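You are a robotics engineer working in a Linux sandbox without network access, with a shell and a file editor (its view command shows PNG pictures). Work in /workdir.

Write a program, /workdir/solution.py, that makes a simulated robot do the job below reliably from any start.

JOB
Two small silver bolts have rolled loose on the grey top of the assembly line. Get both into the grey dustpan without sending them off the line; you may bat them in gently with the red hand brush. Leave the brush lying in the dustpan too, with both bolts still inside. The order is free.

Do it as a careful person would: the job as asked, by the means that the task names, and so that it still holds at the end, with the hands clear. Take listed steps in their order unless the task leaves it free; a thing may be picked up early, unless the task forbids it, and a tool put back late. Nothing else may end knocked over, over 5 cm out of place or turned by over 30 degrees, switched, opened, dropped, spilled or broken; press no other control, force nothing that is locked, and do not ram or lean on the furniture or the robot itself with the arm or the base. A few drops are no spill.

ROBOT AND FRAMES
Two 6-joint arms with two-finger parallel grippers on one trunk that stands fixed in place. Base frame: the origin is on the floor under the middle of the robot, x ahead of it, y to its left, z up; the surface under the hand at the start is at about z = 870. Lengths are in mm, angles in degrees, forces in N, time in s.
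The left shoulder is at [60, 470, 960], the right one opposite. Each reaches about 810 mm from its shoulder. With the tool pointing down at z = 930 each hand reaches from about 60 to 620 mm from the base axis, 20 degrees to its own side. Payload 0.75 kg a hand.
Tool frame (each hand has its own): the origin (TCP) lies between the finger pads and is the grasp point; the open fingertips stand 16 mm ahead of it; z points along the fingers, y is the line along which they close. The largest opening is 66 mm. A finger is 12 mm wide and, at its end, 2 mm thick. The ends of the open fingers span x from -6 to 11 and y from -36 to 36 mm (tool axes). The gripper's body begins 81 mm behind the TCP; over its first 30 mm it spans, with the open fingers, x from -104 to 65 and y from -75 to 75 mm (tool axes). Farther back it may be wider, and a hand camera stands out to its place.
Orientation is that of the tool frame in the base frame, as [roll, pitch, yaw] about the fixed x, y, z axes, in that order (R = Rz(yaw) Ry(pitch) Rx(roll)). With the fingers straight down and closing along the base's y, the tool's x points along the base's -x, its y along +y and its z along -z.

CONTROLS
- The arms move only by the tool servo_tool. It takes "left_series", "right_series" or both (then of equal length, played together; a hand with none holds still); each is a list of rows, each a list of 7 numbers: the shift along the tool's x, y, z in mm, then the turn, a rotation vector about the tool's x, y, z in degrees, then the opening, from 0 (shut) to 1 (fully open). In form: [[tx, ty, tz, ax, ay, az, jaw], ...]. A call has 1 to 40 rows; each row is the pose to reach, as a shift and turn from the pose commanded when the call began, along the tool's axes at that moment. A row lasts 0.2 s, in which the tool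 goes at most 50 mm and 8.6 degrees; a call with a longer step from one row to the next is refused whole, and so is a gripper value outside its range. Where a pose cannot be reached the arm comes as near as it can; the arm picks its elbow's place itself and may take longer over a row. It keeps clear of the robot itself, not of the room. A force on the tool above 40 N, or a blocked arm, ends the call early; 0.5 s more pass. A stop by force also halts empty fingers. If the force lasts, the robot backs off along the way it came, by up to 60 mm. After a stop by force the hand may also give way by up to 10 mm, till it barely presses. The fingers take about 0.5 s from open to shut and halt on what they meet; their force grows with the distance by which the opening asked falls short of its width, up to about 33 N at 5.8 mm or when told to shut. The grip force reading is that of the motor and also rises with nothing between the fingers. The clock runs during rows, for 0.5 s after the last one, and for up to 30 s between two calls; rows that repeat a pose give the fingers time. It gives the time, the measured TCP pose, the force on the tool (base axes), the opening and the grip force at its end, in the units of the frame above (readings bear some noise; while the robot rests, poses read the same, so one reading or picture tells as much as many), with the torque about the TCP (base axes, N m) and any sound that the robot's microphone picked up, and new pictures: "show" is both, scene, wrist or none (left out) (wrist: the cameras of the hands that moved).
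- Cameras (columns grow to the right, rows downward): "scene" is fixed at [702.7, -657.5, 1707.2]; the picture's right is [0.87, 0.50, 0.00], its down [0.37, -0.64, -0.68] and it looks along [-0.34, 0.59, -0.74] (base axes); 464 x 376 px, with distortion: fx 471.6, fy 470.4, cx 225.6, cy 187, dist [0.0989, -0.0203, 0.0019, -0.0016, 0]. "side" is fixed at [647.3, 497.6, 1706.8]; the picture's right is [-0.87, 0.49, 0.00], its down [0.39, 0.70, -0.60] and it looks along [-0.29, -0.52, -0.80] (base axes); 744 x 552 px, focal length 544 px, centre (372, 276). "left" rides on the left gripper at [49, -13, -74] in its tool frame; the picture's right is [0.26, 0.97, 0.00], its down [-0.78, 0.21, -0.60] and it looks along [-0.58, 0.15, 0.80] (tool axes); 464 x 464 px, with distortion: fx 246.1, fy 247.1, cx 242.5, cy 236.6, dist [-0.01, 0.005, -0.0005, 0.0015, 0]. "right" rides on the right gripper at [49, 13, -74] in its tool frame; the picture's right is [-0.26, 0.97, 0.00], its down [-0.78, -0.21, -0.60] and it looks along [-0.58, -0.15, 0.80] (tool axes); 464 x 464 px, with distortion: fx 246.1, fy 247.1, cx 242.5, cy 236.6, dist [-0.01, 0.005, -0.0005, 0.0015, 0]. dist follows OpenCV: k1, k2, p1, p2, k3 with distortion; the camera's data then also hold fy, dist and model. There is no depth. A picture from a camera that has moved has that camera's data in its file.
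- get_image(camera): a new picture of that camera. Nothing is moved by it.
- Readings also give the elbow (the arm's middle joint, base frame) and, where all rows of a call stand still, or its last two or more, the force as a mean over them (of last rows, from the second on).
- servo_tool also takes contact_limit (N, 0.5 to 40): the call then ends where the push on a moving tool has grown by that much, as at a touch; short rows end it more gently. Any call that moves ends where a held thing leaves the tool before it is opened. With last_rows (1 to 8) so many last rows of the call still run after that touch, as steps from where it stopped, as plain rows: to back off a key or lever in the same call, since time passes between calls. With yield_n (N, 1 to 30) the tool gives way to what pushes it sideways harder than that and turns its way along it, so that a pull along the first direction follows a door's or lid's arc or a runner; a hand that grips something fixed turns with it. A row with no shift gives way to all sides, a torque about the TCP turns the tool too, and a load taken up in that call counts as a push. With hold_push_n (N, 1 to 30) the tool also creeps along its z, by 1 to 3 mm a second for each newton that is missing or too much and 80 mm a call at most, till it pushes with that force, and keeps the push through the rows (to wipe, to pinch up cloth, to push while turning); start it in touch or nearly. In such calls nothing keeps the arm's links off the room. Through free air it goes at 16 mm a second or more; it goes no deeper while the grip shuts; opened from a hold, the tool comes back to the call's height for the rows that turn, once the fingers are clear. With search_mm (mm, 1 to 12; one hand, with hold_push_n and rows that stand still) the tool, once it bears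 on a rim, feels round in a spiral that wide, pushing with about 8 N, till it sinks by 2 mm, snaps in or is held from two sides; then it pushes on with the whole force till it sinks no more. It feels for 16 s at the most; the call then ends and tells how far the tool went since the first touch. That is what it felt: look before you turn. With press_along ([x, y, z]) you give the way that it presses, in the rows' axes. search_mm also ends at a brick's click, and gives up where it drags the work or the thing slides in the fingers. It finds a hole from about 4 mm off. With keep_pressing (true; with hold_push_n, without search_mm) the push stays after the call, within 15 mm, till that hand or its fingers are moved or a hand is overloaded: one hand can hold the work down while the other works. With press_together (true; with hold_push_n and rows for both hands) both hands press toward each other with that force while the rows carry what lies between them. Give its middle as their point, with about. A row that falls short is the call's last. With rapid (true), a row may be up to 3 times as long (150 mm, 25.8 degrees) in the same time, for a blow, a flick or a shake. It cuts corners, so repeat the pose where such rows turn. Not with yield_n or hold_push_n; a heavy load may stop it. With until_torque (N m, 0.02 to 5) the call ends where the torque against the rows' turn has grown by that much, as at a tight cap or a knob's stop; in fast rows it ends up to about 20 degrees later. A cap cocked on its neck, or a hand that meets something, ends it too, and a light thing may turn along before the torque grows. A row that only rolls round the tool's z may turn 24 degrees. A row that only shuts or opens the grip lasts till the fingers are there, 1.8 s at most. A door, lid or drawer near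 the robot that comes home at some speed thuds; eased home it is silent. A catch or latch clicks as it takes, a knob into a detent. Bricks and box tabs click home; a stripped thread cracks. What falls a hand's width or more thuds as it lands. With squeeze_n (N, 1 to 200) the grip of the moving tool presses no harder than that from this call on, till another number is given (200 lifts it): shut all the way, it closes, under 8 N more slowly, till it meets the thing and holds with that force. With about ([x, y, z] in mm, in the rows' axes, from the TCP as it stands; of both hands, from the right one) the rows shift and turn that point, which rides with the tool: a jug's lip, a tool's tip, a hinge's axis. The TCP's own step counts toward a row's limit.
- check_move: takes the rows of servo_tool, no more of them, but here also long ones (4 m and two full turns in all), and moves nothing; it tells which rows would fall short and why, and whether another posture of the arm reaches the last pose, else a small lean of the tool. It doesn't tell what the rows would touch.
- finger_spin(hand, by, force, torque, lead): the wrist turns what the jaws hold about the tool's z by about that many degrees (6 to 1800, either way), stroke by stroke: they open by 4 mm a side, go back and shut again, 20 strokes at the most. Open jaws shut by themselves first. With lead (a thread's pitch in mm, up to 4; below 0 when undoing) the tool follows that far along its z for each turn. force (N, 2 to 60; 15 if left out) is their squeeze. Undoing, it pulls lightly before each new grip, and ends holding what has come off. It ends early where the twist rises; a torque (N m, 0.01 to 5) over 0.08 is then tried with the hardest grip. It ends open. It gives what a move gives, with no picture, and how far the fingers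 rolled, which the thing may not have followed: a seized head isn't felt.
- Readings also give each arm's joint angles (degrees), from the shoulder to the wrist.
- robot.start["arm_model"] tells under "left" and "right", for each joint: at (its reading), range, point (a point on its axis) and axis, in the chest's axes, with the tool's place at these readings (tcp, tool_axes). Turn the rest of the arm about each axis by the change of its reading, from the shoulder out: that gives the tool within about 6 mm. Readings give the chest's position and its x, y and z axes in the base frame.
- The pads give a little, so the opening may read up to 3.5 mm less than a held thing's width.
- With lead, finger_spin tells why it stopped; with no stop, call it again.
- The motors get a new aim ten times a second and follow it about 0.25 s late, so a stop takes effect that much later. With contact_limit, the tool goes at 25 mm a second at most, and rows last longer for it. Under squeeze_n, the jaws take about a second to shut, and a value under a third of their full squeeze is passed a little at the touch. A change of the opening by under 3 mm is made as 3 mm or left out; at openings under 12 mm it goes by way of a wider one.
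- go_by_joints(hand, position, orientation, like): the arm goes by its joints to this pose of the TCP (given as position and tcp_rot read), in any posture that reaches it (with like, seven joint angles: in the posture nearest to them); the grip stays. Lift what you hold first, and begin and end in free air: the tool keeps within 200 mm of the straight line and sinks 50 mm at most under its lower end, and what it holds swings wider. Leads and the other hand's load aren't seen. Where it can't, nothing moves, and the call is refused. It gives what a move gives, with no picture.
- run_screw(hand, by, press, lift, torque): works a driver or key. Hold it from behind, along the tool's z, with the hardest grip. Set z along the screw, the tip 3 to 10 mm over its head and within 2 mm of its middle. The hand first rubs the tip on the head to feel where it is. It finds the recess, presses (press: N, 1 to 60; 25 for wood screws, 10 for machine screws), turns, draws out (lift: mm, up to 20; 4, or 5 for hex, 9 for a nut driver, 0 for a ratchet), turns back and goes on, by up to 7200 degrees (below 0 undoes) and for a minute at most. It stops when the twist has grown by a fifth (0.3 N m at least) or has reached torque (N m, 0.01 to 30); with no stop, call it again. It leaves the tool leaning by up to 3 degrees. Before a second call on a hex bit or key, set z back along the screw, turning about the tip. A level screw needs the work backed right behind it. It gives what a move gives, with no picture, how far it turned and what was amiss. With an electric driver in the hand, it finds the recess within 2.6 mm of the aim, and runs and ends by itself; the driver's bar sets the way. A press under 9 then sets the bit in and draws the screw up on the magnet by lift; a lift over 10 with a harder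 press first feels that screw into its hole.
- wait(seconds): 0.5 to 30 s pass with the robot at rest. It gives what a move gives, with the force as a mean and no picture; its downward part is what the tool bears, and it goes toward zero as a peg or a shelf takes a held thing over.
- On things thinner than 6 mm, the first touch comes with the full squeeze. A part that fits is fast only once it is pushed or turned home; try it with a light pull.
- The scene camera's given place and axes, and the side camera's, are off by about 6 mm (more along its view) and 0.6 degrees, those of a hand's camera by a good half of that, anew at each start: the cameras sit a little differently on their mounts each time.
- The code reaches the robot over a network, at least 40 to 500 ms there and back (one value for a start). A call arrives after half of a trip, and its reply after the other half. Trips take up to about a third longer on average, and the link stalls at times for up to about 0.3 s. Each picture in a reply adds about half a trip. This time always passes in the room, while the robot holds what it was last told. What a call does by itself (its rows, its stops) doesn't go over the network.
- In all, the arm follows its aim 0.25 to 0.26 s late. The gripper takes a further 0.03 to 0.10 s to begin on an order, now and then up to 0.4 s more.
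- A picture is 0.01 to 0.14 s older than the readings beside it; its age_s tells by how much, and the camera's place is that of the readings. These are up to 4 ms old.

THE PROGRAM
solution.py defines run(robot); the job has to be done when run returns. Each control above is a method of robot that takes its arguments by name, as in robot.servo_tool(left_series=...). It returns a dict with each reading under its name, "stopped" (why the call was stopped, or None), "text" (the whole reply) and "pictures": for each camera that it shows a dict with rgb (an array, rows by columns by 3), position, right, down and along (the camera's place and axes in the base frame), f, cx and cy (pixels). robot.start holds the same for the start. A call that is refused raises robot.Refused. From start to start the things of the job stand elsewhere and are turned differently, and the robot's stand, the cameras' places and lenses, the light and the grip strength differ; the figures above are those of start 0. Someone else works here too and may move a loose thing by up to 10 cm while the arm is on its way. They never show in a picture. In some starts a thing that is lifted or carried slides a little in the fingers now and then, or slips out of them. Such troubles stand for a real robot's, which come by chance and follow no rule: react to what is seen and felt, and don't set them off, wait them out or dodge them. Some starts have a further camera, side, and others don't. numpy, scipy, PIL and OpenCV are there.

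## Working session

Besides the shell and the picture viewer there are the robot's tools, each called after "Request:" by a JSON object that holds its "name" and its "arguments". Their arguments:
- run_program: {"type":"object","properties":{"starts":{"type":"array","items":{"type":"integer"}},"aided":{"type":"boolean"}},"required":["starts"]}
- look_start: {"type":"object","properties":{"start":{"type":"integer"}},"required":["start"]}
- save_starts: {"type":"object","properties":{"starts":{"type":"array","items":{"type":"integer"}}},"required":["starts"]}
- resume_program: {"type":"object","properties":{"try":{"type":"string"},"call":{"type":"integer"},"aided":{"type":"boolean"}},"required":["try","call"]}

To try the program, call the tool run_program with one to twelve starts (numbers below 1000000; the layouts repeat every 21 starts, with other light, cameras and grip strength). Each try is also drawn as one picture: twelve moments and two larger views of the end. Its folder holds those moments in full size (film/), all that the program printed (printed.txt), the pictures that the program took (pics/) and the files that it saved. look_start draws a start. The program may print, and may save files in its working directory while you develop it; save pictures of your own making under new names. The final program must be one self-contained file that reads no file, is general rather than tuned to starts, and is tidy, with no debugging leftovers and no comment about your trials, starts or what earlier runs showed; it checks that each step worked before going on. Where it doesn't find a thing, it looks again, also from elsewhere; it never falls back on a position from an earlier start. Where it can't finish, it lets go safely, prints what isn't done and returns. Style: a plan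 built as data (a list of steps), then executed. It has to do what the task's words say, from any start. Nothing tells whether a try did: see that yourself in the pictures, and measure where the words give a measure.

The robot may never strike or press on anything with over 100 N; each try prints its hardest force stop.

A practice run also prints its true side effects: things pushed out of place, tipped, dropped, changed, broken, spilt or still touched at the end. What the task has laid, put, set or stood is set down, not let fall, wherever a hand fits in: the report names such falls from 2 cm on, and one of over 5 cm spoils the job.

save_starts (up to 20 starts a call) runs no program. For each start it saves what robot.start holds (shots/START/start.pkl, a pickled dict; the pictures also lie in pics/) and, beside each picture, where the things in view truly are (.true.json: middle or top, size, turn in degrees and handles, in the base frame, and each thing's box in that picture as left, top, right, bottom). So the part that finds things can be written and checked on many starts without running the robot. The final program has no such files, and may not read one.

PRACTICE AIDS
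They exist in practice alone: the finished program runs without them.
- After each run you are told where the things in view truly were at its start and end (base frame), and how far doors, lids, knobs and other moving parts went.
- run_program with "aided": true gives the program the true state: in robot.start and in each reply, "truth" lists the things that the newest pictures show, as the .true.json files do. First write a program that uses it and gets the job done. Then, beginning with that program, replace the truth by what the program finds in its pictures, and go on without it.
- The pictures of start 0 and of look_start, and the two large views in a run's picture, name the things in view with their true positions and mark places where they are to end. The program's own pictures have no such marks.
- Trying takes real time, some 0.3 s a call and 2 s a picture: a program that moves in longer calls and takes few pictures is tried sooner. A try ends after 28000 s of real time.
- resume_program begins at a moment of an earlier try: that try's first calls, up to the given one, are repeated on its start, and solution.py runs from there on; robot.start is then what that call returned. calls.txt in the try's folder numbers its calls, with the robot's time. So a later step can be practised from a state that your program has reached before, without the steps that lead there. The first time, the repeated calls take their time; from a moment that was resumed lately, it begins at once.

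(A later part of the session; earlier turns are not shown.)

```bash
cd /workdir && cat src/i_job.py
```

```text
# ----------------------------------------------------------------- the job

# Ways to look at a spot: the side to come from, the hand's spin, its least lean and its distance.
PAN_VIEWS = ((0, 0, 6, 240), (25, 80, 15, 210), (-25, -80, 15, 210), (0, 0, 30, 190))
WATCH = (0, 0, 32, 410)
BRUSH_VIEWS = ((0, 0, 2, 270), (0, 60, 2, 270), (0, -60, 2, 270), (0, 0, 10, 300))
# Where to look for the pan: ahead, toward the arm's own side, and the hand's spin.
PAN_SPOTS = ((540, 0, 0), (620, -40, 0), (560, 0, 70), (560, 0, -70), (470, -60, 0), (560, 200, 0), (600, -130, 35))


class Job:
    def __init__(self, robot):
        self.left, self.right = self.arms = Arm(robot, "left"), Arm(robot, "right")
        self.scene = Scene()
        self.pan_spots = itertools.cycle(PAN_SPOTS)
        self.brush_planned = False
        self.brush_place = None     # where the brush is to lie, in the pan's frame
        self.picked = 0             # how many times a bolt has been picked up
        self.line_is_bare = False   # a whole search has shown no loose bolt

    def other(self, arm):
        return self.left if arm is self.right else self.right

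    def nearest_arm(self, pose):
        return min(self.arms, key=lambda arm: np.linalg.norm(pose[:2, 3] - arm.shoulder[:2]))

    def holder_of(self, parts):
        return next((arm for arm in self.arms if arm.load and arm.load.parts is parts), None)

    # -------------------------------------------------------------- moving

    def hand_points(self, arm):
        points = hand_dots(arm.sign, round(max(arm.opening, arm.width) / 2) * 2)[0]
        if not arm.load:
            return points
        return np.vstack([points, carry(arm.load.held, BRUSH_DOTS if arm.load.parts is BRUSH_PARTS else BOLT_PARTS[0])])

    def lifted(self, arm, pose, level):
        """The pose, raised till the hand and its load are that far over the top."""
        points, result, height = self.hand_points(arm), pose, 0.0
        for _ in range(4):
            lack = TOP + level - carry(result, points)[:, 2].min()
            if lack < 1:
                break
            height += lack
            result = arm.raised(pose, height)
        return result

    def travel(self, arm, goal):
        """Up, across and down to the goal, by the lowest way that is clear."""
        room, points = Room(self.scene), self.hand_points(arm)
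        for margin, level in itertools.product((14, 3), (45, 70, 85, 100, 125, 160, 200)):
            stops = [self.lifted(arm, pose, level) for pose in (arm.pose, goal)]
            way = np.linspace(*(arm.joints_for(stop) for stop in stops), 40)
            if all(room.clears(carry(arm.pose_at(joints), points), margin) for joints in way):
                break
        other = self.other(arm)
        way = np.vstack([np.linspace(arm.joints, way[0], 4), way[::3], np.linspace(way[-1], arm.joints_for(goal), 4)])
        if min(arm.gap(joints, other) for joints in way) < min(20, arm.gap(arm.joints, other) - 1):
            if other.load or alike(other.pose, self.home(other), 30):
                raise Setback("the arms are in each other's way")
            self.park(other)
        previous = arm.pose
        for stop in stops + [goal]:
            if abs(change_of(invert(previous) @ stop)).max() > 8:
                arm.move(stop, 0.7 if arm.load else 1.0)
                previous = stop

    def touch_down(self, arm, pose, pace=1.0):
        """Lower the hand till it, or its load, bears on what lies under it; tell whether it does."""
        arm.move(shift(z=-2) @ pose, pace, touching=True)
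        for depth in (6, 10, 14, 18):
            before = arm.pose[2, 3]
            arm.move(shift(z=-depth) @ pose, touching=True)
            if before - arm.pose[2, 3] < 2.0:
                arm.ease()
                if arm.pose[2, 3] > before + 3:
                    arm.move(shift(z=before - 3 - pose[2, 3]) @ pose, touching=True)
                return True
        return False

    def let_go(self, arm, release):
        """Lower the load to its place, open the fingers in two stages and lift them clear."""
        self.travel(arm, self.lifted(arm, arm.raised(release.pose, 30), 15))
        arm.settle(arm.raised(release.pose, 16), 3.0, 0.7)
        if arm.width < LEAST_GRIP:
            raise Setback("the load slipped out of the fingers")
        if arm.load.parts is BRUSH_PARTS:
            self.touch_down(arm, shift(z=2) @ release.pose, 0.7)
        else:
            arm.move(release.pose, touching=True)
        arm.load = None
        arm.grip(min(arm.width + 7, release.opening))
        arm.grip(release.opening)
        arm.move(arm.raised(arm.pose, 25), 0.7, touching=True)
        arm.move(self.lifted(arm, arm.pose, 100))

    def put_back(self, arm):
        """Set the load down where it was taken."""
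        self.let_go(arm, arm.load.grasp)

    def stand_aside(self, arm):
        """Make way for the other arm, watching the pan if it is known."""
        if arm.calibrated:
            self.travel(arm, self.viewpoint(arm, self.scene.pan[:3, 3], WATCH))
        else:
            self.park(arm)

    def home(self, arm):
        return shift(290, -450 * arm.sign, 1140) @ hand_turn(0)

    def park(self, arm):
        self.travel(arm, self.home(arm))

    def use(self, arm):
        """Give the line to this arm."""
        self.stand_aside(self.other(arm))
        if not arm.calibrated:
            self.calibrate(arm)

    def recover(self):
        """After a setback: lift the hands clear, and look for what has left the fingers."""
        for arm in self.arms:
            with contextlib.suppress(Setback):
                if arm.load:
                    arm.grip(0)
                lost = arm.load and arm.width < LEAST_GRIP
                spot = arm.pose[:3, 3]
                if lost:
                    arm.load = None
                if not arm.load and arm.opening == 0:
                    arm.grip(min(arm.width + 16, OPEN))
                if not arm.load:
                    arm.move(self.lifted(arm, arm.pose, 110), 0.7, touching=True)
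                arm.align()
                if lost:
                    self.observe(self.look_at(arm, spot, PAN_VIEWS[0]))

    # ------------------------------------------------------------- looking

    def viewpoint(self, arm, point, way):
        """A pose that points the fingers at a spot of the top, as steeply as is easy to reach."""
        side, spin, least_lean, distance = way
        options = []
        for lean, share, back in itertools.product(range(least_lean, 61, 4), (1, 0.5, 0), (0, 50, 100)):
            pose = (shift(point[0], point[1], TOP) @ hand_turn(arm.bearing(point) + share * side, lean)
                    @ turn("z", spin) @ shift(0.3 * (distance + back) - 27, 0, -distance - back))
            strain = 2 * max(EASY_ELBOW - arm.joints_for(pose)[2], 0)
            options += [(lean + 20 * (1 - share) + back / 10 + strain, pose)] if arm.reaches(pose) else []
        room, points = Room(self.scene), hand_dots(arm.sign, OPEN)[0]
        other = self.other(arm)

        def hindrance(pose):
            blocked = other.load and arm.gap(arm.joints_for(pose), other) < 30
            return 0 if room.clears(carry(pose, points), 25) and not blocked else np.inf

        pose = cheapest(options, hindrance)[1]
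        if pose is None:
            raise Setback(f"the {arm.side} hand has no way to look there")
        return pose

    def look_at(self, arm, point, way):
        arm.opening = OPEN
        self.travel(arm, self.viewpoint(arm, point, way))
        return arm.look()

    def over(self, arm, pose, level):
        """A place above the pose from which the hand's camera sees where the fingers are to go."""
        return self.lifted(arm, shift(*(-70 * pose[:2, 2])) @ pose, level)

    def discover_pan(self, arm):
        for x, y, spin in itertools.islice(self.pan_spots, 5):
            sighting = find_pan(self.look_at(arm, (x, -arm.sign * y), (0, spin, 2, 260)))
            if sighting:
                self.scene.pan = sighting.pose
                return
        raise Setback("the dustpan was not found")

    def calibrate(self, arm):
        """Measure the arm's offsets from several views of the pan."""
        scene, known, views, records = self.scene, self.scene.pan, [], []
        if known is None:
            self.discover_pan(arm)
        for way in PAN_VIEWS + ((15, 40, 25, 220), (-15, -40, 25, 220)):
            views.append(self.look_at(arm, carry(scene.pan, (20, 0, 0)), way))
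            sighting = find_pan(views[-1], scene.pan)
            if sighting:
                if not alike(sighting.pose, scene.pan, 45):
                    scene.pan = sighting.pose
                records.append((views[-1], sighting))
            if len(records) == 4:
                break
        arm.measure_mount(views)
        while len(records) >= 3:
            pan, misfits = arm.measure_offsets(records, scene.pan)
            if misfits.max() < 7:
                if self.other(arm).calibrated and alike(pan, known, 35):
                    arm.base, pan = known @ invert(pan), known
                scene.pan, arm.calibrated = pan, True
                for view in views:
                    self.observe(arm.place_view(view, view.joints, view.camera))
                return
            del records[misfits.argmax()]
        scene.pan = known
        raise Setback(f"the {arm.side} hand's views of the dustpan do not agree")

    def observe(self, view):
        """Bring the scene up to date with a picture of an empty hand."""
        scene, brush = self.scene, find_brush(view)
        if scene.brush is not None and brush_share(view, scene.brush) > 0.5 and brush_match(view, scene.brush) < 0.15:
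            scene.brush = None
        if brush is not None and (scene.brush is None or brush_share(view, brush) > 0.7):
            scene.brush = brush
        scene.study(view)

    def watch_pan(self, arm):
        """Have the other hand see whether the pan is still where this one is about to set its load."""
        scene, watcher = self.scene, self.other(arm)
        for way in (WATCH, (20, 0, 26, 380), (-20, 0, 26, 380)):
            view = self.look_at(watcher, scene.pan[:3, 3], way)
            view = view.without(finger_parts(arm.width) + body_parts(arm.sign), arm.pose)
            sighting = find_pan(view.without(arm.load.parts, arm.pose @ arm.load.held), scene.pan)
            if sighting:
                if not alike(sighting.pose, scene.pan, 16):
                    scene.move_pan(sighting.pose)
                return
        raise Setback("the dustpan was not found again")

    def inspect_pan(self, arm, satisfied):
        """Look into the pan from one side after another, till it shows what is hoped for."""
        scene, seen = self.scene, False
        for way in PAN_VIEWS:
            view = self.look_at(arm, carry(scene.pan, (10, 0, 0)), way)
            brush = find_brush(view)
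            sighting = find_pan(view if brush is None else view.without(BRUSH_PARTS, brush), scene.pan)
            if sighting:
                seen = True
                scene.move_pan(sighting.pose)
                self.observe(view)
                if satisfied():
                    break
        if not seen:
            raise Setback("the dustpan was not found again")

    def search(self, found, arms):
        """Look along the line, then again from other sides, till something is found."""
        scene = self.scene
        for (y, spin), arm, share in itertools.product(((250, 0), (130, 70), (480, 0), (330, -70)), arms, (0.5, 0.84, 0.2)):
            if found():
                return
            self.use(arm)
            point = scene.near + share * (scene.far - scene.near), -arm.sign * y
            self.observe(self.look_at(arm, point, (-arm.bearing(point), spin, 2, 220)))

    # ----------------------------------------------------------- the bolts

    def follow_bolt(self, view, bolt):
        self.observe(view)
        near = [other for other in self.scene.loose_bolts() if apart(other, bolt) < 40]
        if not near:
            raise Setback("the bolt is no longer where it was seen")
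        return min(near, key=lambda other: apart(other, bolt))

    def take_bolt(self):
        scene = self.scene
        bolt = min(scene.loose_bolts(), key=lambda bolt: plan_bolt_grasp(scene, self.nearest_arm(bolt), bolt)[0])
        arm = self.nearest_arm(bolt)
        self.use(arm)
        bolt = self.follow_bolt(self.look_at(arm, bolt[:3, 3], (0, 0, 10, 140)), bolt)
        grasp = plan_bolt_grasp(scene, arm, bolt)[1]
        if grasp:
            self.travel(arm, self.over(arm, grasp.pose, 70))
            bolt = self.follow_bolt(arm.look(), bolt)
            grasp = plan_bolt_grasp(scene, arm, bolt)[1]
        if not grasp:
            raise Setback("the fingers cannot get at the bolt")
        arm.opening = grasp.opening
        self.travel(arm, arm.raised(grasp.pose, 35))
        arm.settle(arm.raised(grasp.pose, 14), 2.0)
        if not self.touch_down(arm, grasp.pose):
            raise Setback("the fingers found no ground")
        arm.grip(0)
        if not LEAST_GRIP < arm.width < 38:
            arm.shunned.append(grasp.pose)
            raise Setback("the fingers missed the bolt")
        scene.bolts = [other for other in scene.bolts if other is not bolt]
        arm.load = Load(BOLT_PARTS, invert(grasp.pose) @ bolt, grasp, bolt)
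        self.picked += 1
        return arm

    def bolt_release(self, arm):
        place = None if self.brush_place is None else self.scene.pan @ self.brush_place
        release = plan_bolt_release(self.scene, arm, place)[1]
        if not release:
            self.put_back(arm)
            raise Setback("no place for the bolt is within reach")
        return release

    def stow_bolt(self, count):
        """Bring the bolts in the pan up to this count."""
        scene, arm = self.scene, self.holder_of(BOLT_PARTS)
        if not arm:
            self.search(lambda: scene.loose_bolts() or self.bolts_stowed(count), self.arms)
            self.line_is_bare = not scene.loose_bolts()
            if self.bolts_stowed(count):
                return
            if self.line_is_bare:
                raise Setback("no loose bolt was found")
            arm = self.take_bolt()
        release, pan = self.bolt_release(arm), scene.pan
        self.travel(arm, arm.raised(release.pose, 45))
        self.watch_pan(arm)
        if scene.pan is not pan:
            release = self.bolt_release(arm)
        self.let_go(arm, release)
        scene.bolts.append(on_top(*carry(release.pose, BOLT_GRIP)[:2], yaw_of(release.pose)))
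        self.inspect_pan(arm, lambda: sum(scene.in_pan(bolt[:3, 3]) for bolt in scene.shown) >= count)

    def bolts_stowed(self, count):
        """Whether so many bolts lie in the pan, and it is known how they got there or that none is left."""
        return (self.scene.pan is not None and len(self.scene.stowed_bolts()) >= count
                and (self.picked >= count or self.line_is_bare))

    # ----------------------------------------------------------- the brush

    def sight_brush(self):
        """Find the brush, and see all of it with the arm that is to take it."""
        scene = self.scene
        for way in BRUSH_VIEWS:
            self.search(lambda: scene.brush is not None, self.arms[::-1])
            if scene.brush is None:
                break
            arm = self.nearest_arm(scene.brush)
            self.use(arm)
            view = self.look_at(arm, carry(scene.brush, (0, 0, BRUSH_AXIS)), way)
            self.observe(view)
            if scene.brush is not None and brush_share(view, scene.brush) > 0.7 and brush_match(view, scene.brush) > 0.75:
                return arm
        raise Setback("the brush was not found")

    def reserve_brush_place(self):
        place = plan_brush(self.scene, self.sight_brush())[2]
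        self.brush_place = None if place is None else invert(self.scene.pan) @ place
        self.brush_planned = True

    def take_brush(self, arm):
        scene = self.scene
        grasp = plan_brush(scene, arm)[1]
        if not grasp:
            raise Setback("the brush cannot be brought to the pan")
        self.travel(arm, self.over(arm, grasp.pose, 110))
        view = arm.look()
        seen = fit_brush(view, scene.brush, (4, 4, 0, 0, 0, 1.5))[1]
        if brush_match(view, seen) < 0.7 or apart(seen, scene.brush) > 15:
            self.observe(view)
            raise Setback("the brush is no longer where it was seen")
        grasp = grasp._replace(pose=seen @ invert(scene.brush) @ grasp.pose)
        scene.brush, arm.opening = seen, grasp.opening
        self.travel(arm, arm.raised(grasp.pose, 50))
        arm.settle(arm.raised(grasp.pose, 28), 3.0)
        arm.move(grasp.pose)
        if abs(arm.pose - grasp.pose)[:3, 3].max() > 4:
            arm.move(grasp.pose)
        arm.grip(0)
        if not 15 < arm.width < 45:
            arm.shunned.append(grasp.pose)
            raise Setback("the fingers missed the brush")
        arm.load, scene.brush = Load(BRUSH_PARTS, invert(arm.pose) @ seen, grasp._replace(pose=arm.pose), seen), None

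    def check_grip(self, arm):
        """See how the brush sits in the fingers now."""
        view, hand = arm.look(), arm.pose
        fits = [fit_brush(view, hand @ turn("y", droop) @ arm.load.held, (5, 0, 4, 0, 4, 0), hand) for droop in (0, -20, 20)]
        pose = max(fits, key=lambda fit: fit[0])[1]
        if arm.width < 15 or brush_match(view, pose) < 0.6:
            raise Setback("the brush has slipped")
        arm.load = arm.load._replace(held=invert(hand) @ pose)

    def brush_release(self, arm):
        """The hand's pose and the brush's place. The floor is to take back some droop, freeing the handle."""
        room, load = Room(self.scene), arm.load
        droop = change_of(load.held @ invert(load.origin) @ load.grasp.pose)[4]
        held = turn("y", -np.clip(droop, -10, 10)) @ load.held
        places = brush_places(self.scene, room, rest_of(load.origin))
        release = plan_brush_release(room, arm, places, held, load.grasp.opening)[1]
        if not release:
            arm.shunned.append(load.grasp.pose)
            self.put_back(arm)
            raise Setback("no place for the brush is within reach")
        return release, release.pose @ held

    def stow_brush(self):
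        scene = self.scene
        arm = self.holder_of(BRUSH_PARTS)
        if not arm:
            arm = self.sight_brush()
            if scene.brush_stowed():
                return
            self.take_brush(arm)
        arm.move(self.lifted(arm, arm.pose, 25), 0.7)
        self.check_grip(arm)
        self.travel(arm, self.lifted(arm, self.brush_release(arm)[0].pose, 45))
        self.watch_pan(arm)
        self.check_grip(arm)
        release, place = self.brush_release(arm)
        self.let_go(arm, release)
        scene.brush = place
        self.inspect_pan(arm, lambda: scene.brush is not place)


# ---------------------------------------------------------------- the plan

Step = namedtuple("Step", "name action done")
TRIES = 6


def make_plan(job):
    return [
        Step("find the dustpan with the right hand", lambda: job.use(job.right), lambda: job.right.calibrated),
        Step("choose the brush's place in it", job.reserve_brush_place, lambda: job.brush_planned),
        Step("find the dustpan with the left hand", lambda: job.use(job.left), lambda: job.left.calibrated),
        Step("put one bolt in the dustpan", lambda: job.stow_bolt(1), lambda: job.bolts_stowed(1)),
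        Step("put the other bolt in the dustpan", lambda: job.stow_bolt(2), lambda: job.bolts_stowed(2)),
        Step("lay the brush in the dustpan", job.stow_brush, job.scene.brush_stowed),
    ]


def run(robot):
    job = Job(robot)
    plan = make_plan(job)
    tries = dict.fromkeys(plan, 0)
    job.recover()
    while True:
        step = next((step for step in plan if not step.done() and tries[step] < TRIES), None)
        if step is None:
            break
        tries[step] += 1
        try:
            step.action()
        except Setback as setback:
            print(f"Setback in '{step.name}': {setback}")
            job.recover()
    for arm in job.arms:
        with contextlib.suppress(Setback):
            if arm.load:
                job.put_back(arm)
            job.park(arm)
    undone = [step.name for step in plan if not step.done()]
    print("Not done: " + "; ".join(undone) if undone else "Both bolts and the brush lie in the dustpan.")
```

```bash
cd /workdir && cat src/z_dev.py; cat show.py ends.py ed.py t25.py; ls
```

```text
# ---- development wrapper
import pickle, time, traceback, sys
_run = run
_LOG, _TXT, _ST = [], open("dev.txt", "w"), {'where': {}}
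np.set_printoptions(suppress=True, precision=1, linewidth=200)
def _p(*a):
    print(f"[{_ST.get('n',0)} {_ST.get('t',0):.0f}]", *a, file=_TXT, flush=True)
def _f(T):
    return "None" if T is None else f"({T[0,3]:.0f},{T[1,3]:.0f},{T[2,3]-TOP:.0f} y{yaw_of(T):.0f}" + (f" up{T[2,2]:.2f})" if T[2,2] < .995 else ")")
def _truth(things):
    for t in things or []:
        if t['name'] in ('dustpan', 'hand brush', 'terminal bolt'):
            seen = _ST['where'].setdefault(t['name'], [])
            if all(np.linalg.norm(np.subtract(t['centre'], c)) > 6 for c in seen):
                seen.append(t['centre']); _p('TRUTH', t['name'], np.round(t['centre']), round(t['yaw']))
class _Proxy:
    def __init__(s, robot): s._r = robot; s.start = robot.start; s.Refused = robot.Refused; _truth(robot.start.get('truth'))
    def __getattr__(s, name):
        def call(**kw):
            watch = name == 'servo_tool' and _ST.get('watch') and _WATCH and s.start.get('truth') is not None
            if watch: kw['show'] = 'both'
            try: r = getattr(s._r, name)(**kw)
            except s.Refused as e: _p('REFUSED', name, str(e)[:200]); raise
            _ST['n'] = _ST.get('n', 0) + 1; _ST['t'] = r.get('time_s', _ST.get('t', 0))
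            if name == 'get_image':
                _ST['pic'] = r['pictures'][kw['camera']]; _ST['truth'] = r.get('truth'); _truth(r.get('truth'))
            if watch:
                job = _ST['job']; a = job.right; side = 'right'; q = np.delete(r['right_joint angles'], 2); T = a.pose_at(q)
                for t in r['truth']:
                    if t['name'] == 'hand brush':
                        B = on_top(*t['centre'][:2], t['yaw'])
                        _p('WATCH', np.round(t['centre']), t['yaw'], 'tilt', t.get('tilt'), 'hand in brush', carry(invert(B), T[:3, 3]), 'roll', round(np.degrees(np.arcsin(T[2, 1])), 1), 'w', r['right_grip_width'], 'F', r['right_force'])
            if r.get('stopped'): _p('STOP', r['stopped'][:130], 'elbows', r['left_joint angles'][3], r['right_joint angles'][3])
            extra = [l for l in r['text'].split('\n') if not l.startswith(('time_s', 'left_', 'right_', 'left joints allow', 'right joints allow', 'chest', 'stop'))]
            if name != 'get_image' and extra and not r.get('stopped') and name != 'go_by_joints': _p('TEXT', ' | '.join(extra)[:200])
            return r
        return call
def _wrap(owner, name, show):
    old = owner[name] if isinstance(owner, dict) else getattr(owner, name)
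    def new(*a, **k):
        r = old(*a, **k)
        try:
            o = show(r, *a, **k)
            if o: _p(name, o)
        except Exception: _p(name, 'LOGERR', traceback.format_exc())
        return r
    if isinstance(owner, dict): owner[name] = new
    else: setattr(owner, name, new)
def _look(v, arm):
    job = _ST['job']; sc = job.scene; o = job.other(arm)
    _LOG.append(dict(n=_ST['n'], side=arm.side, pic=_ST['pic'], truth=_ST['truth'], pose=v.pose.copy(), clear=np.packbits(v.clear), joints=v.joints, hand=arm.pose, width=arm.width,
                     cal=arm.calibrated, pan=sc.pan, brush=sc.brush, bolts=list(sc.bolts), edges=(sc.near, sc.far), caller=[f.name for f in traceback.extract_stack()[:-2] if f.name not in ('new', 'look_at')][-3:],
                     held=arm.load.held if arm.load else None, other=(o.pose, o.width, o.load.held if o.load else None), camera=v.camera,
                     calib=(arm.base, arm.offsets.copy(), arm.camera_error, arm.mount.copy(), arm.shoulder)))
    return f"#{len(_LOG)-1} {arm.side} {_LOG[-1]['caller'][-1]} lean {np.degrees(np.arccos(-arm.pose[2,2])):.0f}"
def _g(arm, g):
    T = g.pose
    return f"{(T[:3,3]-(0,0,TOP)).round()} lean {np.degrees(np.arccos(-T[2,2])):.0f} roll {np.degrees(np.arcsin(T[2,1])):.0f} open {g.opening:.0f} q {arm.joints_for(T).round()}"
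_wrap(Arm, 'look', _look)
_wrap(Arm, 'move', lambda r, a, goal, pace=1, touching=False: f"{a.side[0]} to {(goal[:3,3]-(0,0,TOP)).round()} err {(a.pose-goal)[:3,3]} rot {np.linalg.norm(change_of(invert(goal)@a.pose)[3:]):.1f} w {a.width} el {a.joints[2]} F {np.linalg.norm(a.reading[a.side+'_force']):.0f}{' T' if touching else ''}")
_wrap(Arm, 'ease', lambda r, a: f"z {a.pose[2,3]-TOP:.1f} F {a.reading[a.side+'_force']}")
_wrap(Arm, 'grip', lambda r, a, o: f"{a.side[0]} {o:.0f} -> {a.width} z {a.pose[2,3]-TOP:.1f} F {np.linalg.norm(a.reading[a.side+'_force']):.0f}")
_wrap(Arm, 'measure_offsets', lambda r, a, rec, pan: f"{a.side} off {a.offsets} cam {change_of(a.camera_error)} mount {a.mount} pan {_f(r[0])} misfit {r[1]} scores {[round(float(s.score),2) for v,s in rec]}")
_wrap(Scene, 'study', lambda r, s, v: f"found {' '.join(_f(b) for b in r)} known {len(s.stowed_bolts())}+{len(s.loose_bolts())} edges {s.near:.0f} {s.far:.0f} brush {_f(s.brush)}")
_wrap(Job, 'check_grip', lambda r, j, a: f"{change_of(a.load.held @ invert(_ST['h0']))} match {brush_match(_ST['v'], a.pose @ a.load.held):.2f}")
_wrap(Job, 'take_brush', lambda r, j, a: _ST.update(h0=a.load.held))
_wrap(Arm, 'place_view', lambda r, *a: _ST.update(v=r))
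_G = globals()
_GL = []
_glide, _play = Arm.glide, Arm.play
def _play2(a, commands):
    _ST['cmds'] = np.array(commands); _play(a, commands)
def _glide2(a, target, pace, touching):
    start = a.joints; _glide(a, target, pace, touching); c = _ST['cmds']
    _GL.append(dict(side=a.side, start=start, target=target, end=a.joints, command=c[-2], touching=touching, load=a.load and len(a.load.parts), F=a.reading[a.side+'_force'], n=_ST['n']))
Arm.glide, Arm.play = _glide2, _play2
_WATCH = False
_stow = Job.stow_brush
def _stow2(j):
    _ST['watch'] = True
    try: _stow(j)
    finally: _ST['watch'] = False
Job.stow_brush = _stow2
_wrap(_G, 'find_pan', lambda r, v, e=None: r and f"{r.score:.2f} n{len(r.points)} {_f(r.pose)}" + ('' if e is None else f" d {apart(r.pose, e):.1f}") or 'NONE')
_wrap(_G, 'plan_bolt_grasp', lambda r, s, a, b: f"{_f(b)} cost {r[0]:.0f} " + (_g(a, r[1]) if r[1] else ''))
_wrap(_G, 'plan_bolt_release', lambda r, s, a, *x: f"cost {r[0]:.0f} " + (_g(a, r[1]) + f" in pan {carry(invert(s.pan) @ r[1].pose, BOLT_GRIP)}" if r[1] else ''))
_wrap(_G, 'plan_brush', lambda r, s, a, *x: f"cost {r[0]:.0f} " + (_g(a, r[1]) + f" u {carry(invert(s.brush), r[1].pose[:3,3])[0]:.0f} place {_f(shift(z=TOP) @ invert(s.pan) @ r[2])}" if r[1] else ''))
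_wrap(Job, 'let_go', lambda r, j, a, g: _g(a, g))
_wrap(Job, '__init__', lambda r, j, robot: _ST.update(job=j))
_wrap(Setback, '__init__', lambda r, e, m: 'SETBACK ' + m[:110])
def run(robot):
    t = time.process_time()
    try: _run(_Proxy(robot))
    except Exception: traceback.print_exc(file=sys.stdout); _p(traceback.format_exc())
    pickle.dump(_LOG, open('log.pkl', 'wb')); pickle.dump(_GL, open('glides.pkl', 'wb'))
    print(f"pics {len(_LOG)} cpu {time.process_time()-t:.0f}")
# usage: show.py run idx idx ...   (draws beliefs on the looks of a run)
from lib import *
def vw(e):
    v=View(e['pic']); v.pose=e['pose']; v.clear=np.unpackbits(e['clear'])[:v.grey.size].reshape(v.grey.shape)>0
    v.pivot=e['hand'][:3,3]; v.doubt=np.array([3,.4,.4] if e['cal'] else [8,4,4.]); v.joints=e['joints']
    return v
def getlog(r):
    a,_,b=str(r).partition('.')
    return pickle.load(open(sorted(glob.glob(f'/workdir/runs/{int(a):03d}_start{b or "*"}/log.pkl'))[0],'rb'))
if __name__=='__main__':
    raw='raw' in sys.argv; ims=[]
    for i in [a for a in sys.argv[1:] if a!='raw']:
        if '.' in i: L=getlog(i); continue
        e=L[int(i)]; v=vw(e); im=e['pic']['rgb'][...,::-1].copy()
        if not raw:
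            if e['pan'] is not None:
                for p in v.project(carry(e['pan'],PAN_EDGE_POINTS))[0]: cv2.circle(im,tuple(int(round(x)) for x in np.clip(p,-999,999)),1,(0,255,255),-1)
            if e['brush'] is not None: drawparts(im,v,BRUSH_RED,e['brush'],(255,255,0))
            if e['held'] is not None and e['width']>15: drawparts(im,v,BRUSH_RED,e['hand']@e['held'],(0,255,0))
            for b in e['bolts']: drawparts(im,v,BOLT_PARTS,b,(255,0,255))
        cv2.putText(im,f"{i} {e['side'][0]} {e['caller'][-1]}",(4,16),0,.5,(0,255,0),1); ims.append(im)
    nc=min(len(ims),4 if len(ims)>6 else 3); g=grid(ims,nc)
    if g.shape[1]>1600: g=cv2.resize(g,None,fx=1600/g.shape[1],fy=1600/g.shape[1],interpolation=cv2.INTER_AREA)
    cv2.imwrite('/workdir/v/a.png',g)
import sys,glob,cv2,numpy as np
from util import grid
ims=[]
for r in sys.argv[1:]:
    a,_,b=r.partition('.')
    for d in sorted(glob.glob(f'/workdir/runs/{int(a):03d}_start{b or "*"}'),key=lambda d:int(d.split('start')[1])):
        f=sorted(glob.glob(d+'/film/*'))
        im=cv2.imread(d+'/film.png')[600:,72:568].copy()
        cv2.putText(im,d.split('/')[-1],(4,16),0,.6,(0,255,0),2); ims.append(im)
g=grid(ims,3 if len(ims)<7 else 4)
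if g.shape[1]>1600: g=cv2.resize(g,None,fx=1600/g.shape[1],fy=1600/g.shape[1],interpolation=cv2.INTER_AREA)
cv2.imwrite('/workdir/v/a.png',g)
class Ed:
    def __init__(s,name): s.p='/workdir/src/'+name+'.py'; s.s=open(s.p).read()
    def __enter__(s): return s
    def __exit__(s,t,*a):
        if t is None: open(s.p,'w').write(s.s)
    def rep(s,a,b):
        assert s.s.count(a)==1,(a,s.s.count(a)); s.s=s.s.replace(a,b)
    def span(s,a,b,new):
        assert s.s.count(a)==1,(a,s.s.count(a)); i=s.s.index(a); j=s.s.index(b,i+1) if b else len(s.s); s.s=s.s[:i]+new+s.s[j:]
from lib import *
class Fake:
    def __init__(s,start): s.start=start
NEAR={}
def world(s):
    d,tr=load(s); al=lambda n:[tpose(t) for t in max((named(t,n) for t in tr.values()),key=len)]
    sc=Scene(); sc.pan=al('dustpan')[0]; sc.brush=al('hand brush')[0]; sc.bolts=al('terminal bolt')
    # line edges from fixed views
    for c in('scene','side'):
        v=View(d['pictures'][c]); v.steep=lambda g:np.ones(g.shape[:2],bool); sc.map_top(v,v.silhouette(PAN_WALLS+[PAN_BASE],sc.pan,4)|v.silhouette(BRUSH_PARTS,sc.brush,4))
    sc.far=max(sc.far,sc.near+487); sc.other_votes*=0
    return d,sc
def desc(A,g):
    T=g.pose; return f'lean {np.degrees(np.arccos(-T[2,2])):.0f} roll {np.degrees(np.arcsin(T[2,1])):.0f} q {np.round(A.joints_for(T)[2:]).astype(int)}'
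if __name__=='__main__':
  for s in eval(sys.argv[1]):
    d,sc=world(s); L,R=Arm(Fake(d),'left'),Arm(Fake(d),'right'); t=time.time()
    c,g,pl=plan_brush(sc,R); print(s,'edges',sc.near,sc.far,'pan',sc.pan[:2,3].round(),round(yaw_of(sc.pan)),'| brush',round(c,0),g and (desc(R,g),round(carry(invert(sc.brush),g.pose[:3,3])[0]),(invert(sc.pan)@pl)[:2,3].round(),round(yaw_of(invert(sc.pan)@pl))),round(time.time()-t,1))
    for b in list(sc.bolts):
        t=time.time(); c,g=plan_bolt_grasp(sc,L,b); o=f'     bolt {b[:2,3]} {c:.0f} '
        if g:
            o+=desc(L,g)+f' skew {abs(wrap(np.degrees(np.arctan2(g.pose[1,1],g.pose[0,1]))+90-yaw_of(b),180)):.0f} {time.time()-t:.1f}s'; t=time.time()
            L.reading=dict(d,**{'left_joint angles':np.insert(L.joints_for(g.pose)*L.mirror,2,0),'left_grip_width':8}); L.load=Load(BOLT_PARTS,invert(g.pose)@b,g,b)
            sc.bolts=[x for x in sc.bolts if x is not b]; c,r=plan_bolt_release(sc,L,pl); o+=f' -> {c:.0f} '
            if r: p=carry(r.pose,BOLT_GRIP); o+=desc(L,r)+f' {carry(invert(sc.pan),p).round()} {time.time()-t:.1f}s'; sc.bolts.append(on_top(*p[:2],0))
        print(o)
build.sh
dev.txt
e50.py
e51.py
e52.py
e53.py
e54.py
e55.py
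e60.py
ed.py
ends.py
fit0.py
fit1.py
lib.py
mont.py
o1.txt
o2.txt
obs0.pkl
obs1.pkl
pics
runs
shots
show.py
sol_dev010.py
sol_dev016.py
solution.py
src
src_016
start0
summ.py
t1.py
t10.py
t11.py
t12.py
t13.py
t14.py
t15.py
t16.py
t17.py
t18.py
t19.py
t2.py
t20.py
t21.py
t22.py
t23.py
t24.py
t25.py
t26.py
t27.py
t28.py
t29.py
t3.py
t30.py
t31.py
t4.py
t40.py
t41.py
t42.py
t43.py
t44.py
t5.py
t50.py
t51.py
t52.py
t53.py
t54.py
t6.py
t7.py
t8.py
t9.py
util.py
v
views0.pkl
```

```bash
cd /workdir && cat t53.py; cat lib.py; cat t51.py; cat t54.py; ls runs | tail -30
```

```text
from show import *
from t25 import Fake
def mk(e,d):
    a=Arm(Fake(d),e['side']); a.mount=e['calib'][3].copy(); a.reading=dict(d); a.reading[a.side+'_grip_width']=66.
    return a
for f in sorted(glob.glob('runs/01[46]_*/log.pkl'))[int(sys.argv[1])::2]:
    L=pickle.load(open(f,'rb')); s=int(f.split('start')[1].split('/')[0]); d,_=load(s)
    for side in('right','left'):
        C=[e for e in L if e['side']==side and e['caller'][-1]=='calibrate']; T=[e for e in L if e['side']==side and e['caller'][-1] in('watch_pan','inspect_pan') and e['other'][1]>60 or e['side']==side and e['caller'][-1]=='watch_pan' and e['other'][1]<33][:2]
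        if not T: continue
        a=mk(T[0],d); rec=[]
        for e in C:
            v=vw(e); v.camera=e['camera']; sg=find_pan(v,e['pan'])
            if sg: rec.append((v,sg))
        rec=rec[-4:]
        def test(pan):
            o=[]
            for e in T:
                v=a.place_view(View(e['pic']),e['joints'],e['camera']); sg=find_pan(v,pan); o.append(round(apart(sg.pose,pan)) if sg else -1)
            return o
        pan,m=a.measure_offsets(rec,rec[-1][1].pose); a.calibrated=True
        o=f"{f[5:16]} {side[0]} {m} {test(pan)}"
        if m.max()>1.5:
            rec2=[(v,fit_pan(a.place_view(v,v.joints,v.camera),pan)) for v,_ in rec]
            pan2,m2=a.measure_offsets(rec2,pan); o+=f" | resight {m2} {test(pan2)} {[round(float(x.score),2) for _,x in rec]}->{[round(float(x.score),2) for _,x in rec2]}"
            del rec[m.argmax()]; pan3,m3=a.measure_offsets(rec,pan); o+=f" | drop {m3} {test(pan3)}"
        print(o,flush=True)
import glob,pickle,json,time,sys
for f in sorted(glob.glob('/workdir/src/[a-n]_*.py')): exec(compile(open(f).read(),f,'exec'))
from util import load,grid
np.set_printoptions(suppress=True,precision=1,linewidth=170)
def tpose(t):
    T=on_top(*t['centre'][:2],t['yaw'])
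    return T@shift(41.8) if t['name']=='dustpan' else T
def named(th,n): return [t for t in th if t['name']==n]
def err(T,G): return np.r_[T[:2,3]-G[:2,3],wrap(yaw_of(T)-yaw_of(G))]
def pic(view):
    r=view.red; g=view.green; m=view.grey
    # invert channels
    G=m+2*g/3; R=G+r; B=3*m-G-R
    return np.clip(np.exp(np.dstack([B,G,R]))-10,0,255).astype(np.uint8)
def drawparts(im,view,parts,pose,col=(0,0,255),k=1):
    for o in view.outlines(parts,pose): cv2.polylines(im,[np.round(((o+.5)*k-.5)*16).astype(np.int32)],True,col,1,cv2.LINE_AA,4)
from show import *
for f in sorted(glob.glob('runs/01[3-6]_*/log.pkl')):
    L=pickle.load(open(f,'rb'))
    idx=[i for i,e in enumerate(L) if e['caller'][-1]=='check_grip']
    if len(idx)<2: continue
    h0=L[idx[0]]['held']; e=L[idx[1]]; w=L[idx[1]-1]
    if w['caller'][-1]!='watch_pan': continue
    b=named(w['truth'],'hand brush'); p=named(w['truth'],'dustpan')
    if not b or not p: continue
    b=b[0]; tp=tpose(p[0]); hand=e['hand']; pan=e['pan']
    B=shift(*b['centre'])@turn('z',b['yaw'])
    def er(pose):
        c=carry(tp@invert(pan)@pose,(0,0,39)); d=carry(invert(B),c)
        return f"{d.round()} t{abs(np.degrees(np.arcsin(pose[2,0])))-b['tilt']:.0f}"
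    v=vw(w).without(finger_parts(e['width'])+body_parts(1),hand)
    s=find_pan(v.without(BRUSH_PARTS,hand@h0),pan)
    if s is not None: v.pose=pan@invert(s.pose)@v.pose
    fits=[fit_brush(v,hand@turn('y',d)@h0,(5,4,4,0,4,0),hand) for d in(0,-15,15)]
    pw=max(fits,key=lambda x:x[0])[1]
    vh=vw(e); m0=red_evidence(vw(L[idx[0]]))>0; m1=red_evidence(vh)>0
    print(f[5:16],'tilt',b['tilt'],'same',er(hand@h0),'m %.2f %.2f'%(brush_match(v,hand@h0),brush_match(vh,hand@h0)),'| watch',er(pw),'m %.2f'%brush_match(v,pw),'iou %.3f'%((m0&m1).sum()/(m0|m1).sum()))
from show import *
import importlib.util
old={}
for f in sorted(glob.glob('/workdir/src_016/[a-e]_*.py')): exec(open(f).read(),old)
for f in sorted(glob.glob('runs/01[456]_*/log.pkl'))[int(sys.argv[1])::2]:
    L=pickle.load(open(f,'rb')); pick=[i for i,e in enumerate(L) if e['caller'][-1] in('sight_brush','recover')][:2]+[i for i,e in enumerate(L) if e['caller'][-1]=='inspect_pan' and e['side']=='right'][:1]
    for i in pick:
        e=L[i]; b=named(e['truth'],'hand brush'); tp=[named(x['truth'],'dustpan') for x in L[i:]+L[:i][::-1] if named(x['truth'],'dustpan')]
        if not b: continue
        b=b[0]; tp=tpose(tp[0][0]); B=shift(*b['centre'])@turn('z',b['yaw']); v=vw(e)
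        vo=old['View'](e['pic']); vo.pose=v.pose; vo.clear=v.clear
        def er(p):
            if p is None: return 'None'
            P=tp@invert(e['pan'])@p
            return f"{carry(invert(B),carry(P,(0,0,39))).round()} y{wrap(yaw_of(P)-b['yaw']):.0f} t{np.degrees(np.arccos(p[2,2])):.0f} m{brush_match(v,p):.2f}"
        t=time.time(); n=find_brush(v); t=time.time()-t
        print(f[5:16],i,'tilt',b['tilt'],'old',er(old['find_brush'](vo)),'| new',er(n),f'{t:.1f}s',flush=True)
014_start19
014_start21
014_start23
014_start24
014_start26
014_start27
014_start28
014_start29
014_start30
014_start34
014_start38
014_start39
015_start23
015_start26
015_start27
016_start13
016_start17
016_start2
016_start23
016_start24
016_start26
016_start27
016_start29
016_start3
016_start38
016_start39
016_start6
017_start24
018_start17
019_start6
```

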